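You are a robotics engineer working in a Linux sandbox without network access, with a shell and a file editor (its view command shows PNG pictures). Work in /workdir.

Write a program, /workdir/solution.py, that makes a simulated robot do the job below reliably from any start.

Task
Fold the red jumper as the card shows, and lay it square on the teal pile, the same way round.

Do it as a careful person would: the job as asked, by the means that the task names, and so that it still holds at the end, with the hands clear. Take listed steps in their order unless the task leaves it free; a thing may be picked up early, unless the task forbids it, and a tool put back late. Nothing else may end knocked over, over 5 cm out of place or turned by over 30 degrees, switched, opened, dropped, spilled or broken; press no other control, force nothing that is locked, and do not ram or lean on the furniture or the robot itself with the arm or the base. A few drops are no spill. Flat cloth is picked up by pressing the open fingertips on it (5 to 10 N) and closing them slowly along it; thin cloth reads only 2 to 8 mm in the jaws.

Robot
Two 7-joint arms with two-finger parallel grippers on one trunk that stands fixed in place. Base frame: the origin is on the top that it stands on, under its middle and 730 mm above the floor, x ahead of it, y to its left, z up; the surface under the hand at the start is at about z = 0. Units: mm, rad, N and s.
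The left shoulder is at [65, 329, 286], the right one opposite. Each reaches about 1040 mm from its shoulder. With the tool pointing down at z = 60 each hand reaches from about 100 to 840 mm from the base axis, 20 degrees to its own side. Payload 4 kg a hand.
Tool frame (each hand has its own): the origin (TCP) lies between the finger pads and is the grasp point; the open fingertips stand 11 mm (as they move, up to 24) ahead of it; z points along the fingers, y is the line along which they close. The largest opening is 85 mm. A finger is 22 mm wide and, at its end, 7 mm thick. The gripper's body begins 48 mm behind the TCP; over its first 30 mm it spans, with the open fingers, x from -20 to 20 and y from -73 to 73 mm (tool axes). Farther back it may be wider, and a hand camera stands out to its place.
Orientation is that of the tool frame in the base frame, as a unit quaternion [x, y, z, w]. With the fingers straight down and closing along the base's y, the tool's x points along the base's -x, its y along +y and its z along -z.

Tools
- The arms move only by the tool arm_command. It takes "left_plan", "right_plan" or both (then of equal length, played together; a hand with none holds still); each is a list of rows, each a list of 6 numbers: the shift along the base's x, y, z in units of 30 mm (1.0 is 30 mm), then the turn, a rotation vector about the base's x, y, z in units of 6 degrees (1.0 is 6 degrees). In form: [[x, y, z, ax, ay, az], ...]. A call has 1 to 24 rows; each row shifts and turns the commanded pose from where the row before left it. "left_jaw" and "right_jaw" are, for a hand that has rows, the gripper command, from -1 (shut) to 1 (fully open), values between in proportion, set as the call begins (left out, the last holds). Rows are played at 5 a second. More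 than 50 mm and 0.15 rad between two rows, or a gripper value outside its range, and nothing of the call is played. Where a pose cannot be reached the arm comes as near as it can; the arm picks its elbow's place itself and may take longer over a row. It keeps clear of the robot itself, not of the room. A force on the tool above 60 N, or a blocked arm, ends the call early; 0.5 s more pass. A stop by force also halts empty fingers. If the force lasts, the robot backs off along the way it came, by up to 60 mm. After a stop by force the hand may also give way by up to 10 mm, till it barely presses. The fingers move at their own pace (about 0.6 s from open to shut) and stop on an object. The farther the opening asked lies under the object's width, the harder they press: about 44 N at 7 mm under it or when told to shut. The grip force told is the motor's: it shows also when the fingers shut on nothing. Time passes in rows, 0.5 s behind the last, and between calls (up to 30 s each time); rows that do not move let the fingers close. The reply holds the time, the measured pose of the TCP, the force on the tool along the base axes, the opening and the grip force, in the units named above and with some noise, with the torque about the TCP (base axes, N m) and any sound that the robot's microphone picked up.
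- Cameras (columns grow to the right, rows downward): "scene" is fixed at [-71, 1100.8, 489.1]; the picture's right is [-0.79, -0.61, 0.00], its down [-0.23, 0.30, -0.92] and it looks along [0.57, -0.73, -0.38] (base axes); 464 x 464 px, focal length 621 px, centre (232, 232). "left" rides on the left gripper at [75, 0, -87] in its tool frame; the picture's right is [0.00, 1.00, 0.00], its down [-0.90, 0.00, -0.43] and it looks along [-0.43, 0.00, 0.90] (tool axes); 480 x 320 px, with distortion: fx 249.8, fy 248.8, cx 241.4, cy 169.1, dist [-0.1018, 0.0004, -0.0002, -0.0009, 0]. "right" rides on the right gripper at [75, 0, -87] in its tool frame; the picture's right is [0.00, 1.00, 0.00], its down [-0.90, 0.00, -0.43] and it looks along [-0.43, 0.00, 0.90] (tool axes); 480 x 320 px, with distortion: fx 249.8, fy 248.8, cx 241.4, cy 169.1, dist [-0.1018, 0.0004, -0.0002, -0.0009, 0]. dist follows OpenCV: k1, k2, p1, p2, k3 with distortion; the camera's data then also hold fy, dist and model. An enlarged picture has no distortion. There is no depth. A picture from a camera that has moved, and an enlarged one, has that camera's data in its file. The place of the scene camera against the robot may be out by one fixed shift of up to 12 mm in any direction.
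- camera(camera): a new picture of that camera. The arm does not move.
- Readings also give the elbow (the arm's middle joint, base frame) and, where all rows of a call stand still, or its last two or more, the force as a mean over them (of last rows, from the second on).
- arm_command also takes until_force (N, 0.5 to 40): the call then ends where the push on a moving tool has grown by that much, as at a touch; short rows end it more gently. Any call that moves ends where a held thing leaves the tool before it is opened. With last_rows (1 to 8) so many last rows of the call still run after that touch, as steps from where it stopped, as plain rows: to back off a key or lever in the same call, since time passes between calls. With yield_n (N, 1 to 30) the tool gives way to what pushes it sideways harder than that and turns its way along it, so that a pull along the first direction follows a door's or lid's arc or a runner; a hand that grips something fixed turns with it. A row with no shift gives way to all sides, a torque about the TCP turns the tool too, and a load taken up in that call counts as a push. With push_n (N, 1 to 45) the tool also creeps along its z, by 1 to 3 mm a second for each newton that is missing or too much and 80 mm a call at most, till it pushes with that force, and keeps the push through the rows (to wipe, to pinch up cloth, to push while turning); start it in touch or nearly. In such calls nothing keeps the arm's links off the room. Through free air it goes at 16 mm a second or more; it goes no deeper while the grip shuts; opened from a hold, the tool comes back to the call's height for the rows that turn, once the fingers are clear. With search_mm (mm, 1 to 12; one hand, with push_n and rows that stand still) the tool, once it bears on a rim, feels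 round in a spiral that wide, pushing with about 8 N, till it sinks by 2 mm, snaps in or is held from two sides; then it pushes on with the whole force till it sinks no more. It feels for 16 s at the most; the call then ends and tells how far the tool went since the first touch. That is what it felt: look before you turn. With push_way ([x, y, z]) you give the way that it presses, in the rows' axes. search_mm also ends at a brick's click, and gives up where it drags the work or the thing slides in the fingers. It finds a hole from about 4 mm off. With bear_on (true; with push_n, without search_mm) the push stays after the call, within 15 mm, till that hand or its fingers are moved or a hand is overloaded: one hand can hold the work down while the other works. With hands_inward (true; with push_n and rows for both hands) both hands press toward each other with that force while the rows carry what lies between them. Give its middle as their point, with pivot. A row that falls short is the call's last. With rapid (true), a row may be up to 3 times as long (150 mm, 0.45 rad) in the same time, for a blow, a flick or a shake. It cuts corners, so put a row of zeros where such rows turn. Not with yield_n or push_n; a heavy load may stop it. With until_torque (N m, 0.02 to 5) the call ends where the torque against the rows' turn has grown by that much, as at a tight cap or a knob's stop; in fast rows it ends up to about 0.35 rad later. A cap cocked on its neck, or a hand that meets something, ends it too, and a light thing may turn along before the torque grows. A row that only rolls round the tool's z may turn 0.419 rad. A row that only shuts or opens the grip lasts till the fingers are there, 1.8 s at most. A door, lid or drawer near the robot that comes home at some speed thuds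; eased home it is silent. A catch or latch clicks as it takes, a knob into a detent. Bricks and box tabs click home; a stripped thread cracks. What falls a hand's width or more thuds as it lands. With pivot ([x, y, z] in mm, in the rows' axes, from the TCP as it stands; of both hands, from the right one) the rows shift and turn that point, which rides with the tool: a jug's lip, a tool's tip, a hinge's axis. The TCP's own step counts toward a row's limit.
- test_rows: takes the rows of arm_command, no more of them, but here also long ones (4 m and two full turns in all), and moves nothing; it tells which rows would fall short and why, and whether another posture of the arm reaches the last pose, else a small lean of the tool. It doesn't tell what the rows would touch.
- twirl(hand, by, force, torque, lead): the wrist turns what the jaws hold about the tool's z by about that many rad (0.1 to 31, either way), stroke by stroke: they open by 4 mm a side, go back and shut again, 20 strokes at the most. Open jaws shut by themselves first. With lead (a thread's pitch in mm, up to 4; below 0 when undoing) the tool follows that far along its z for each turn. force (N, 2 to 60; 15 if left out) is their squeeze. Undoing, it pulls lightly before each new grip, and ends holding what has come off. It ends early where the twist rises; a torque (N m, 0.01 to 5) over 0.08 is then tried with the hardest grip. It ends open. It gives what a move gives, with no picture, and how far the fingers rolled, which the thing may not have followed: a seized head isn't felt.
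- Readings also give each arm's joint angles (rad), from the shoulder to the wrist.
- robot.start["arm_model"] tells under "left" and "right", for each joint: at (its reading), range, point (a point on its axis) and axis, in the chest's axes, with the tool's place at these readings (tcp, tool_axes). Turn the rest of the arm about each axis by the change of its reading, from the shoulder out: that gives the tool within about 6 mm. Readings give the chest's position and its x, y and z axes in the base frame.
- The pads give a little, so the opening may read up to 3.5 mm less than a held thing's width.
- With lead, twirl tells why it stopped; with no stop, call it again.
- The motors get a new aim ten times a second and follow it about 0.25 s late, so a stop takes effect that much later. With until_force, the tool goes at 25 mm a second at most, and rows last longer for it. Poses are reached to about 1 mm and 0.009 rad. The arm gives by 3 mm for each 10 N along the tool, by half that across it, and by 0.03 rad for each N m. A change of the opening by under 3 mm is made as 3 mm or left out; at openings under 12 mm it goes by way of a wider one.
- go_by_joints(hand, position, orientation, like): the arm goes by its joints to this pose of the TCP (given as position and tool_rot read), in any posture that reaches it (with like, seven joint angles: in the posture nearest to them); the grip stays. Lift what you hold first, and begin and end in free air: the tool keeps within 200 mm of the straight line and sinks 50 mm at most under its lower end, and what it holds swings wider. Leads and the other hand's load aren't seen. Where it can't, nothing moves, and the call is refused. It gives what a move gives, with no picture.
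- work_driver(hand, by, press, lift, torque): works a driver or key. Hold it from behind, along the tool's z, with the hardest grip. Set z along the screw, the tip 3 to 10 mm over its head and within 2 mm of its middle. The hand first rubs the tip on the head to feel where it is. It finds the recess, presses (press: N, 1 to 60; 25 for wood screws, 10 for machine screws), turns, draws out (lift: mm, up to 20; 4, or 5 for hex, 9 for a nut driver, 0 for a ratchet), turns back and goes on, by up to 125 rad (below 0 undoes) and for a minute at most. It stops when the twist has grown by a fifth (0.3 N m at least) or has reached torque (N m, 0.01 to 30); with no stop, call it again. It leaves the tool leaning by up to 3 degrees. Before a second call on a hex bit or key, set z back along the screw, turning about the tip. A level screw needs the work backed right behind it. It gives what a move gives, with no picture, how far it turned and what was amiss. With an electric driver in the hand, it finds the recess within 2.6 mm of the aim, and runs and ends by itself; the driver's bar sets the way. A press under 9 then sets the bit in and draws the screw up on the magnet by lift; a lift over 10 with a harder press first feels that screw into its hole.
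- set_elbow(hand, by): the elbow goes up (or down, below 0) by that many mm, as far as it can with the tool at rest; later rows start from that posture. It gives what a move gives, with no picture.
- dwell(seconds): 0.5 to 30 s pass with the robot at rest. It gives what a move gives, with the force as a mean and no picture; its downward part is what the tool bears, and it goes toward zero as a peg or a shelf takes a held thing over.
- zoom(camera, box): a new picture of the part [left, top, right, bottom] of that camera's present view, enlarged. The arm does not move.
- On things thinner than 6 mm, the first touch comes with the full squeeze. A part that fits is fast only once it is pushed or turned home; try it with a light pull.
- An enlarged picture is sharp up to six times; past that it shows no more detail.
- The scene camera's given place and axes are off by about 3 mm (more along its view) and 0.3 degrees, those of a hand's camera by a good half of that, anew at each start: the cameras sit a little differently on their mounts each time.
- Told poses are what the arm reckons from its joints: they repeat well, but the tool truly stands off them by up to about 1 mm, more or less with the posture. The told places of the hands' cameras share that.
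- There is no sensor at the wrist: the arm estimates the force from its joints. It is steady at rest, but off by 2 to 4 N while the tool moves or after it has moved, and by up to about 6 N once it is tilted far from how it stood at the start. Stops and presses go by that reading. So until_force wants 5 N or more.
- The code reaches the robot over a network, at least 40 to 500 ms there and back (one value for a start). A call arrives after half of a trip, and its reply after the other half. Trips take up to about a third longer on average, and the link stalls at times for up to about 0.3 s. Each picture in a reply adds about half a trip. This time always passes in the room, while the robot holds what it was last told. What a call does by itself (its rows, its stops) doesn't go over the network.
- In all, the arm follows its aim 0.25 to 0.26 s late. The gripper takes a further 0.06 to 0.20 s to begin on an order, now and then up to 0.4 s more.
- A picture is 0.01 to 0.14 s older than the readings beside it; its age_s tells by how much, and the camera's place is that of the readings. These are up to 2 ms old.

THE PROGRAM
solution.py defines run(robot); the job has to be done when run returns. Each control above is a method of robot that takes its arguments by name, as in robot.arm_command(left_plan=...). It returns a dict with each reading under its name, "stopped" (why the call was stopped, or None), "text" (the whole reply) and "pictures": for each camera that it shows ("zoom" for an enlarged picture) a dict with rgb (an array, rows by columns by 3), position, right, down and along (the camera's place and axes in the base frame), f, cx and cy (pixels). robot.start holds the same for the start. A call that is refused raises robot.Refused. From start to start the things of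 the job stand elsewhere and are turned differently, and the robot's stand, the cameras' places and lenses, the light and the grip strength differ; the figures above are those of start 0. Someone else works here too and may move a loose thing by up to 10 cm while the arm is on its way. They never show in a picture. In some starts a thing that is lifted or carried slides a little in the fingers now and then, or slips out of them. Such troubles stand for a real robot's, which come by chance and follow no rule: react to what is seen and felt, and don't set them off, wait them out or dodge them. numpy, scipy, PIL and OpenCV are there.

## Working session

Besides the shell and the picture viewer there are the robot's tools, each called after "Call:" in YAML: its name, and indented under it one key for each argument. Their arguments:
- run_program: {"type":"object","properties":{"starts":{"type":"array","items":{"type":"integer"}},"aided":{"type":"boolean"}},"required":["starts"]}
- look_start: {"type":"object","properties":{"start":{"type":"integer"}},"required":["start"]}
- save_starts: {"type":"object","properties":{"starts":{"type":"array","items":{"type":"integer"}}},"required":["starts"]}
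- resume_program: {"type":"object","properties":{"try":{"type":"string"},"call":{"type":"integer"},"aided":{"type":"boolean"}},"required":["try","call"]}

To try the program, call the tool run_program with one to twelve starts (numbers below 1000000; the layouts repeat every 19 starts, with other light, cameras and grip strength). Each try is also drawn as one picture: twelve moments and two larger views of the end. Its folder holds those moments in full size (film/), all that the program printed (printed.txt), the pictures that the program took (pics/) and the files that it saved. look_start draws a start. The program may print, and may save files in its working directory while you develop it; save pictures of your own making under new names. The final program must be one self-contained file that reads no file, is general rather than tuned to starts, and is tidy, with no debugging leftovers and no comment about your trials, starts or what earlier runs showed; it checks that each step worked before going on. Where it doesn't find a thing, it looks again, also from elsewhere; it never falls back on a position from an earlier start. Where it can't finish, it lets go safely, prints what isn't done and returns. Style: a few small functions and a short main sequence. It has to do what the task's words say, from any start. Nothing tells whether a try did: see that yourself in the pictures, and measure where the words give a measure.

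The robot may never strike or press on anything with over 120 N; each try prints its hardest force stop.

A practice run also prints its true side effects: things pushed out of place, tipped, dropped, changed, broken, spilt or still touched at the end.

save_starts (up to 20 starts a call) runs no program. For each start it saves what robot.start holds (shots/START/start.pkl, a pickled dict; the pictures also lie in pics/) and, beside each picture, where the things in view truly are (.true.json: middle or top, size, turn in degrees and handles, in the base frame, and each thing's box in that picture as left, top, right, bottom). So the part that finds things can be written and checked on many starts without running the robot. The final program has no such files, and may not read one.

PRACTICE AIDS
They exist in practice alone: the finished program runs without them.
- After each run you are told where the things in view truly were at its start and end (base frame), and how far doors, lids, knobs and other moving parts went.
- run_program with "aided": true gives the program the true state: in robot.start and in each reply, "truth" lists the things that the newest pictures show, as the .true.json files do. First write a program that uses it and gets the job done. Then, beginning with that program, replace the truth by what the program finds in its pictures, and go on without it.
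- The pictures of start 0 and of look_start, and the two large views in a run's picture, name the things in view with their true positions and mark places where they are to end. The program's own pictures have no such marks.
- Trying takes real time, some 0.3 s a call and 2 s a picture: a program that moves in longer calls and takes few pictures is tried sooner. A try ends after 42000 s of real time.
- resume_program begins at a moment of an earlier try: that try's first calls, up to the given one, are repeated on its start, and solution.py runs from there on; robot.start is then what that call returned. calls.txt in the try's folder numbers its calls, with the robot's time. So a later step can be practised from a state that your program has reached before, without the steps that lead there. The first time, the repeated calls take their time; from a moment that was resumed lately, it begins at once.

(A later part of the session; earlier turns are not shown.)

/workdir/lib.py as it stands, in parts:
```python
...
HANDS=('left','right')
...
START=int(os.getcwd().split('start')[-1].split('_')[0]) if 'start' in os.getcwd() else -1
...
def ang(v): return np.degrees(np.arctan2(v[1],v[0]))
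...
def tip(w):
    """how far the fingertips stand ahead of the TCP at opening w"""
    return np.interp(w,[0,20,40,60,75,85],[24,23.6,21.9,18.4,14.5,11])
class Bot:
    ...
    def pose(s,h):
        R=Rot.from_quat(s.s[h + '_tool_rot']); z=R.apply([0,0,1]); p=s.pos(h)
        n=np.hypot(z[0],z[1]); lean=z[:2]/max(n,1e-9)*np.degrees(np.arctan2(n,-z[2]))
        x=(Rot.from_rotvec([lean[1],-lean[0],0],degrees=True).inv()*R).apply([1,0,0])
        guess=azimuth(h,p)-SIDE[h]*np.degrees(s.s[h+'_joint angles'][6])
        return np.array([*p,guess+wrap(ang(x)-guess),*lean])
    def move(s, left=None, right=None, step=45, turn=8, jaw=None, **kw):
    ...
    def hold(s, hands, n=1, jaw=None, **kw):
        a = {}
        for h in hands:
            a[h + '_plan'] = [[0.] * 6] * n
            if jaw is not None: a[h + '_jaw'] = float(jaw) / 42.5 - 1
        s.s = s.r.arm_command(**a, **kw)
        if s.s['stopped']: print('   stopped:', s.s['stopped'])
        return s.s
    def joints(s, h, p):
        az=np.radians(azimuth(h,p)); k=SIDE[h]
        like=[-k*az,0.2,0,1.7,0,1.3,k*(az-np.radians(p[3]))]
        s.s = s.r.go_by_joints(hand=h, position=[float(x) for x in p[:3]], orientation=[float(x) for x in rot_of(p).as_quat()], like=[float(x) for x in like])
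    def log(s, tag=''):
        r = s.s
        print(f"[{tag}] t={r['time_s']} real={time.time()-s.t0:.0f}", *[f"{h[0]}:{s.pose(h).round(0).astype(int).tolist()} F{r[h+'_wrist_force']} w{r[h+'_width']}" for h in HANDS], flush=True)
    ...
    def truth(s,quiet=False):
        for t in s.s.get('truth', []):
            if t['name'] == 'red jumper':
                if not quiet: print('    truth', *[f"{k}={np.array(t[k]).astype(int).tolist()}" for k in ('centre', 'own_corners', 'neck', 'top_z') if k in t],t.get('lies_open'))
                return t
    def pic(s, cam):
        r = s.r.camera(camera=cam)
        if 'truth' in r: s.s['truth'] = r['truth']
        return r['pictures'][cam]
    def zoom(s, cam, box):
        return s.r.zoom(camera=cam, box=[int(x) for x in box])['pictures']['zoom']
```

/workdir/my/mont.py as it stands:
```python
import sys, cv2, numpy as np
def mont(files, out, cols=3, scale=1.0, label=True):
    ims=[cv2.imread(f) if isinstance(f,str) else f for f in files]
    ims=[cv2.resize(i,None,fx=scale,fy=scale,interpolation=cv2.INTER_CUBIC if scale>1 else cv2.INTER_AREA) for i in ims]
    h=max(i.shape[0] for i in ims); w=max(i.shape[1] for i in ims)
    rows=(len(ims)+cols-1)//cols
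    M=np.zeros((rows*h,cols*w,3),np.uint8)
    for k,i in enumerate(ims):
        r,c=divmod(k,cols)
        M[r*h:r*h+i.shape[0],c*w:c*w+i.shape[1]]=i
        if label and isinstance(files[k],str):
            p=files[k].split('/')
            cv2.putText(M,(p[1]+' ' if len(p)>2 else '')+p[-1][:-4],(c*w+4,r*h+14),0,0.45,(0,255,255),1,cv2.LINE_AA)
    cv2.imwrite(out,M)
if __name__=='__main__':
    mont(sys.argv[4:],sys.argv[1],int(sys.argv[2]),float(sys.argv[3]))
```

View /workdir/my/m.png

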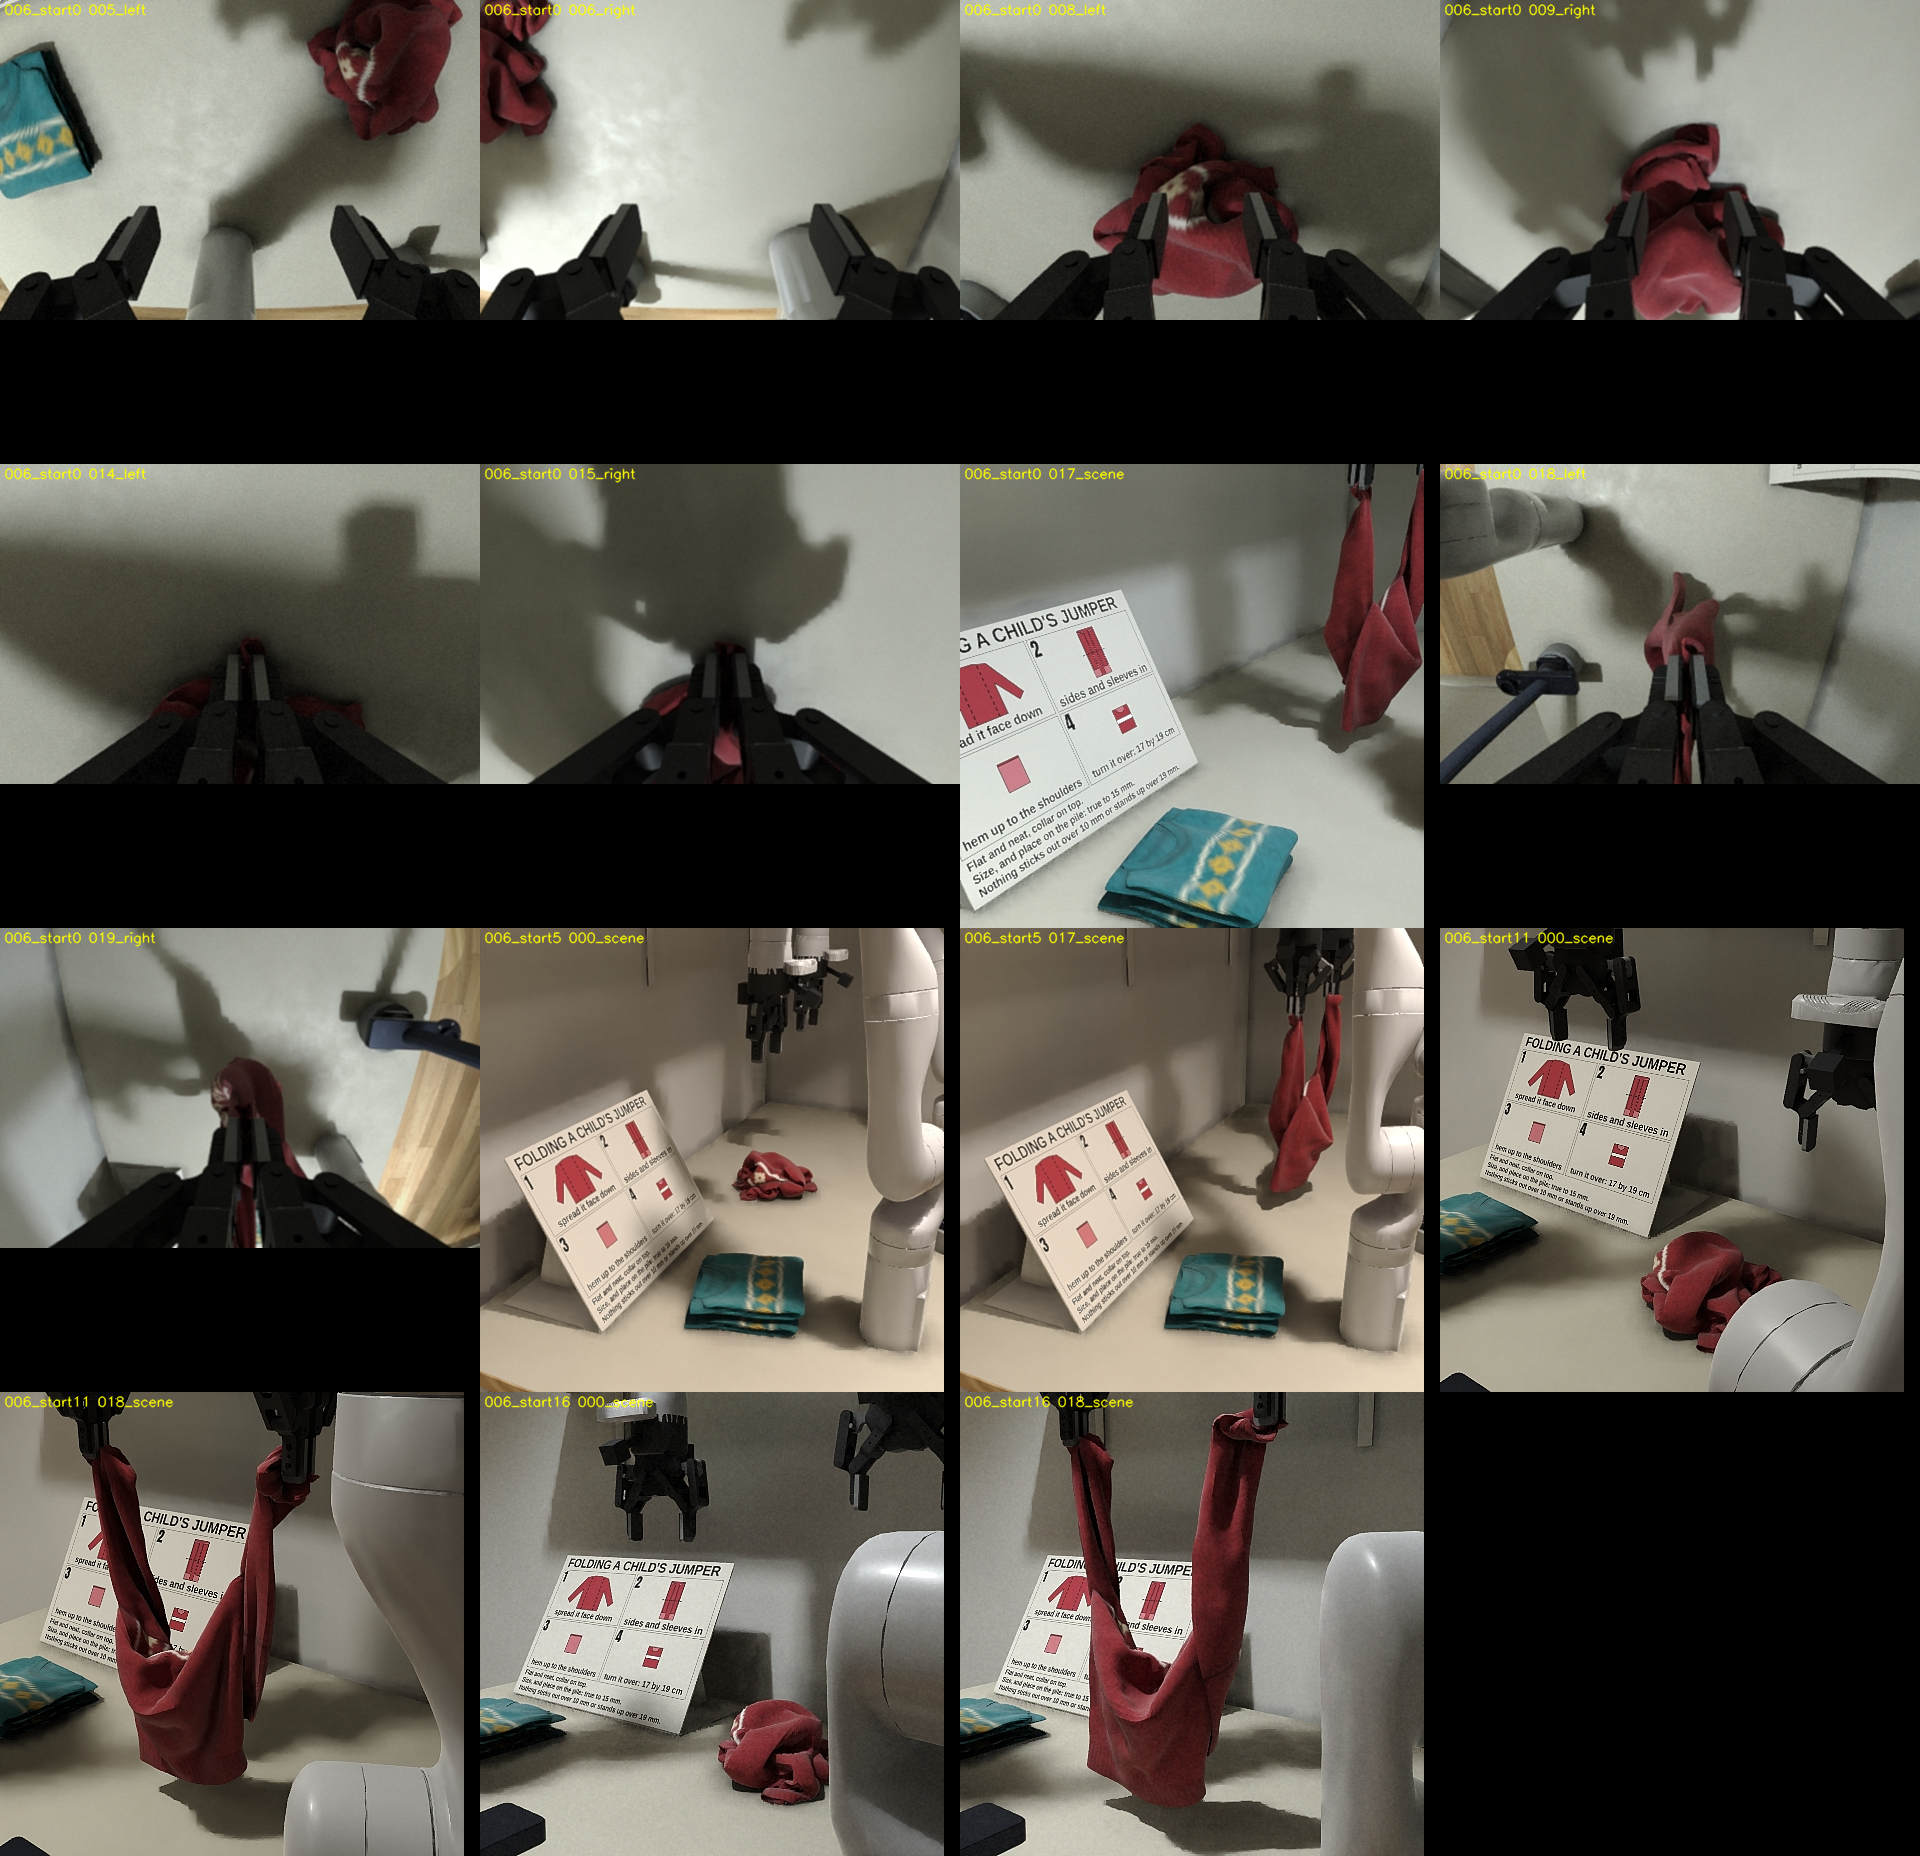

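```bash
cd /workdir; python3 my/mont.py my/m.png 2 2.0 runs/006_start{11,16}/pics/018_scene.png; ls runs/006_start16/film; cat runs/006_start16/calls.txt
```

```text
00_0s.png
01_10s.png
02_10s.png
03_19s.png
04_24s.png
05_24s.png
06_29s.png
07_29s.png
08_35s.png
09_35s.png
10_35s.png
11_37s.png
1 9.6 s go_by_joints
2 18.5 s go_by_joints
3 18.9 s camera
4 19.6 s camera
5 23.1 s arm_command
6 23.6 s camera
7 24.3 s camera
8 26.5 s arm_command
9 29.3 s arm_command
10 29.7 s camera
11 30.5 s camera
12 34.9 s arm_command
13 35.3 s camera
14 36.0 s camera
15 36.6 s camera
```

View /workdir/my/m.png

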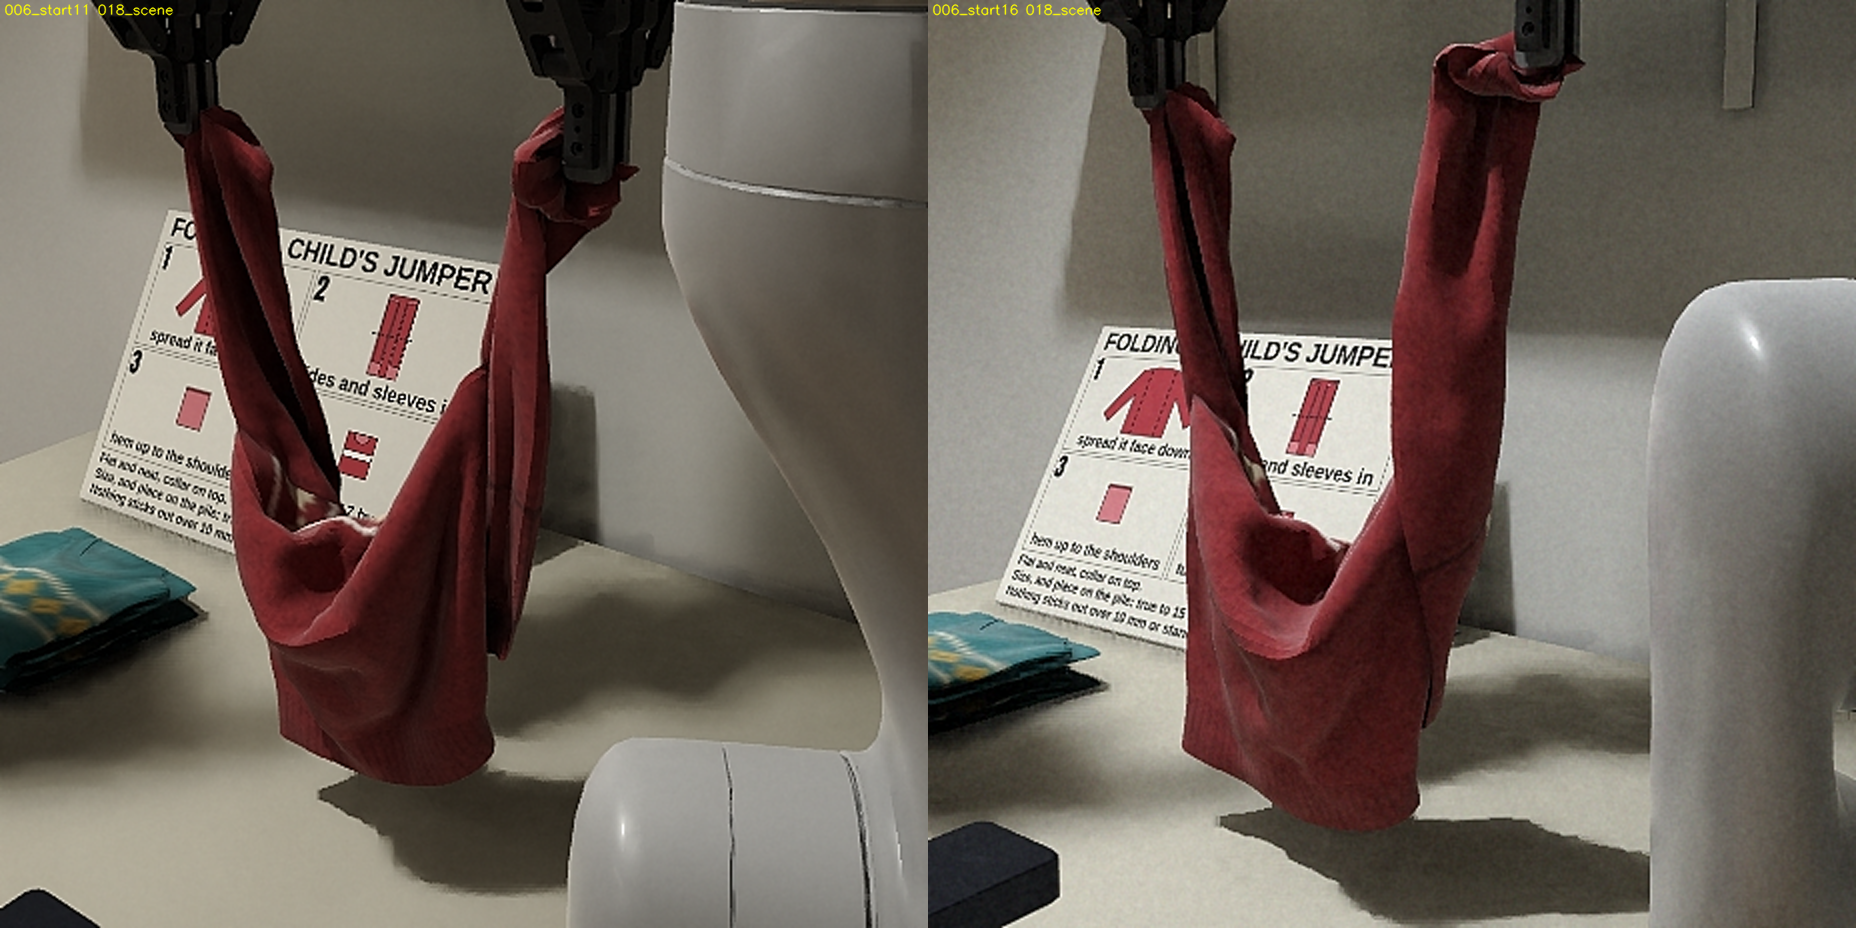

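```bash
cd /workdir; python3 my/mont.py my/m.png 2 2.0 shots/{7,13}/pics/000_scene.png; cat shots/7/pics/000_scene.true.json
```

```text
{"time_s": 0.0, "things": [{"name": "red jumper", "centre": [355.0, 73.0, 24.0], "corners": [[301.0, 135.0, 13.0], [267.0, 1.0, 2.0], [446.0, -15.0, 2.0], [422.0, 130.0, 2.0]], "top_z": 88.0, "own_corners": [[355.0, 171.0, 5.0], [455.0, -1.0, 3.0], [386.0, 34.0, 9.0], [302.0, 60.0, 3.0]], "lies_open": 0.2, "neck": [417.0, 106.0, 1.0], "box": [198, 230, 265, 270]}, {"name": "folding card", "centre": [459.0, 474.0, 133.0], "size": [420.0, 193.0, 265.0], "yaw": -92.0, "tilt": 0, "foot_top_z": [0.0, 265.0], "box": [40, 182, 200, 356]}, {"name": "folded teal jumper", "centre": [186.0, 491.0, 38.0], "size": [184.0, 183.0, 26.0], "yaw": -83.0, "tilt": 0, "foot_top_z": [26.0, 51.0], "box": [178, 298, 272, 342]}, {"name": "folded teal jumper", "centre": [189.0, 505.0, 13.0], "size": [184.0, 183.0, 26.0], "yaw": -85.0, "tilt": 0, "foot_top_z": [-1.0, 27.0], "box": [174, 316, 270, 354]}, {"name": "crank wheel", "centre": [430.0, 235.0, 654.0], "size": [111.0, 111.0, 30.0], "yaw": -90.0, "tilt": 0, "foot_top_z": [639.0, 669.0], "box": [168, 21, 197, 35]}, {"name": "collar stand", "centre": [460.0, 62.0, 641.0], "size": [164.0, 66.0, 22.0], "yaw": -90.0, "tilt": 0, "foot_top_z": [630.0, 653.0], "box": [185, 26, 217, 35]}, {"name": "loom project board", "centre": [340.0, 255.0, -197.0], "size": [800.0, 350.0, 25.0], "yaw": -90.0, "tilt": 0, "foot_top_z": [-210.0, -185.0], "box": [72, 406, 196, 450]}]}
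```

View /workdir/my/m.png

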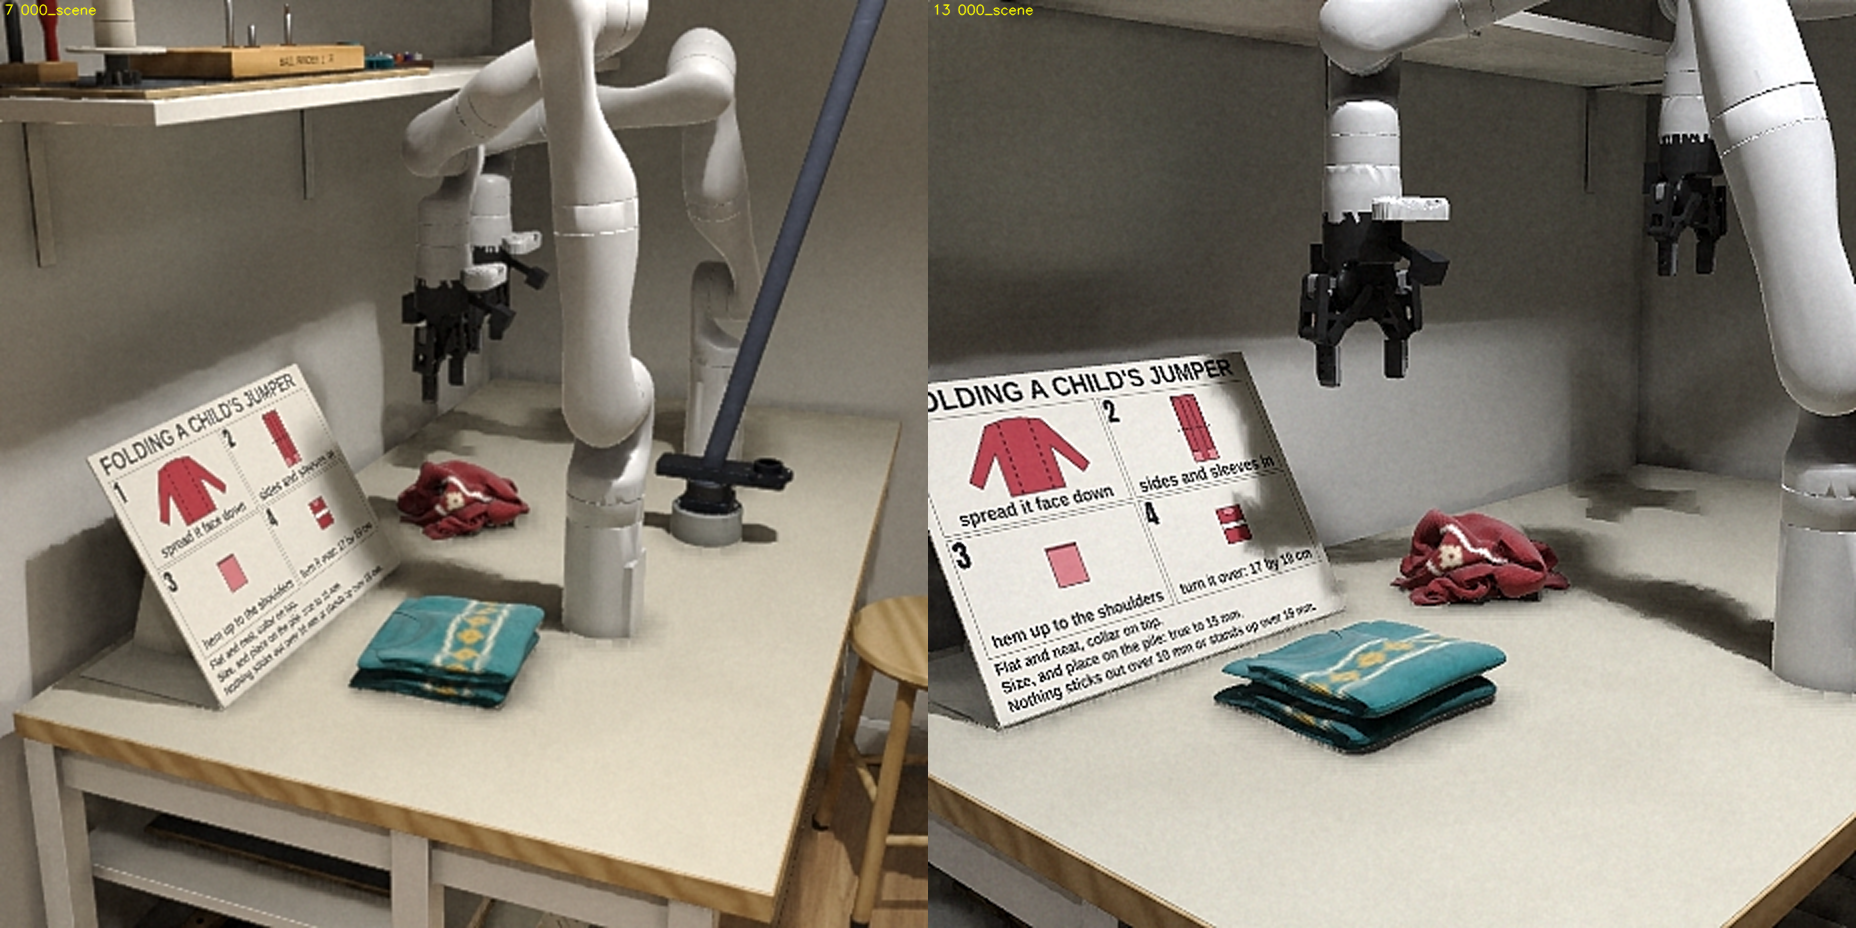

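```bash
cd /workdir; python3 - <<'EOF'
import json,numpy as np
def ray(j,u,v,z):
    d=np.array(j['right'])*(u-j['cx'])/j['f']+np.array(j['down'])*(v-j['cy'])/j['f']+np.array(j['along'])
    P=np.array(j['position']); return (P+d*(z-P[2])/d[2]).round()
j=json.load(open('/workdir/shots/7/pics/000_scene.json'))
print('shelf top',ray(j,158/2,104/2,630),ray(j,470/2,75/2,630),ray(j,0,100/2,630))
print('table',ray(j,15/2,714/2,0),ray(j,772/2,895/2,0),ray(j,898/2,422/2,0),ray(j,492/2,380/2,0),ray(j,360/2,468/2,0))
j=json.load(open('/workdir/shots/13/pics/000_scene.json'))
print('shelf under',ray(j,(1470-928)/2,27/2,608),ray(j,(1660-928)/2,58/2,608))
print('table',ray(j,(1635-928)/2,464/2,0),ray(j,(1325-928)/2,548/2,0))
EOF
cat > solution.py <<'EOF'
import sys; sys.path.insert(0,'/workdir')
from lib import *
def look(b,m,tag):
    b.move(left=P(250,m+200,430,0,15),right=P(250,m-200,430,0,15),jaw=85,step=49); b.log(tag)
    b.pic('left'); b.pic('right'); b.pic('scene'); b.truth()
def run(robot):
    b=Bot(robot); t=b.truth(); V=(START-16)//19
    oc=np.array(t['own_corners']); c=np.array(t['centre'])
    b.joints('right',P(300,-200,250,0)); b.joints('left',P(300,300,250,0))
    if V==0:
        b.move(left=P(400,428,330,0,45)); p=b.pic('left'); b.zoom('left',[130,30,350,200]); b.move(left=P(300,300,250,0))
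    W=40
    G={}
    for h,q in zip(HANDS,oc[:2]):
        d=(q-c)[:2]; d/=np.linalg.norm(d)
        g=q[:2]-15*d
        G[h]=P(*g,0,ang(d))
    up=lambda z:{h:G[h]+P(0,0,z) for h in G}
    b.move(**up(130),jaw=W); b.log('above')
    b.move(**up(tip(W)+1),step=35); b.log('down')
    b.hold(HANDS,1,jaw=0); b.log('shut')
    m=-60
    def both(*way,**kw):
        b.move(left=[P(x,m+s,z,90) for x,s,z in way],right=[P(x,m-s,z,-90) for x,s,z in way],**kw)
    b.move(left=[G['left']+P(0,0,150),P(380,m+300,420,90)],right=[G['right']+P(0,0,150),P(380,m-300,420,-90)]); b.log('up'); b.pic('scene'); b.truth()
    S=[340,360,380,360,380,360][V]
    both((380,S,400),step=20); b.log('wide'); b.pic('scene'); b.truth()
    if V in (0,1):   # toward the robot
        both((560,S,300),(540,S,240),(320,S,35))
    elif V in (2,3):  # away from the robot
        both((300,S,300),(330,S,240),(560,S,35))
    else:  # tent
        both((300,S,300),(330,S,240),(450,S,170),(580,S,150),(560,S,100),(480,S,35))
    b.log('laid'); b.pic('scene'); b.truth()
    b.hold(HANDS,1,jaw=40); b.log('open')
    b.move(left=b.pose('left')+P(0,0,120),right=b.pose('right')+P(0,0,120))
    look(b,m,'look')
    robot.dwell(seconds=2); b.log('dwell'); robot.dwell(seconds=2); b.log('dwell')
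EOF
```

```text
shelf top [409. 679. 630.] [391. -48. 630.] [587. 684. 630.]
table [589. 766.   0.] [-213.  763.    0.] [-204. -695.    0.] [ 597. -684.    0.] [604. -88.   0.]
shelf under [470. 326. 608.] [444. -13. 608.]
table [ 764. -531.    0.] [747. 264.   0.]
```

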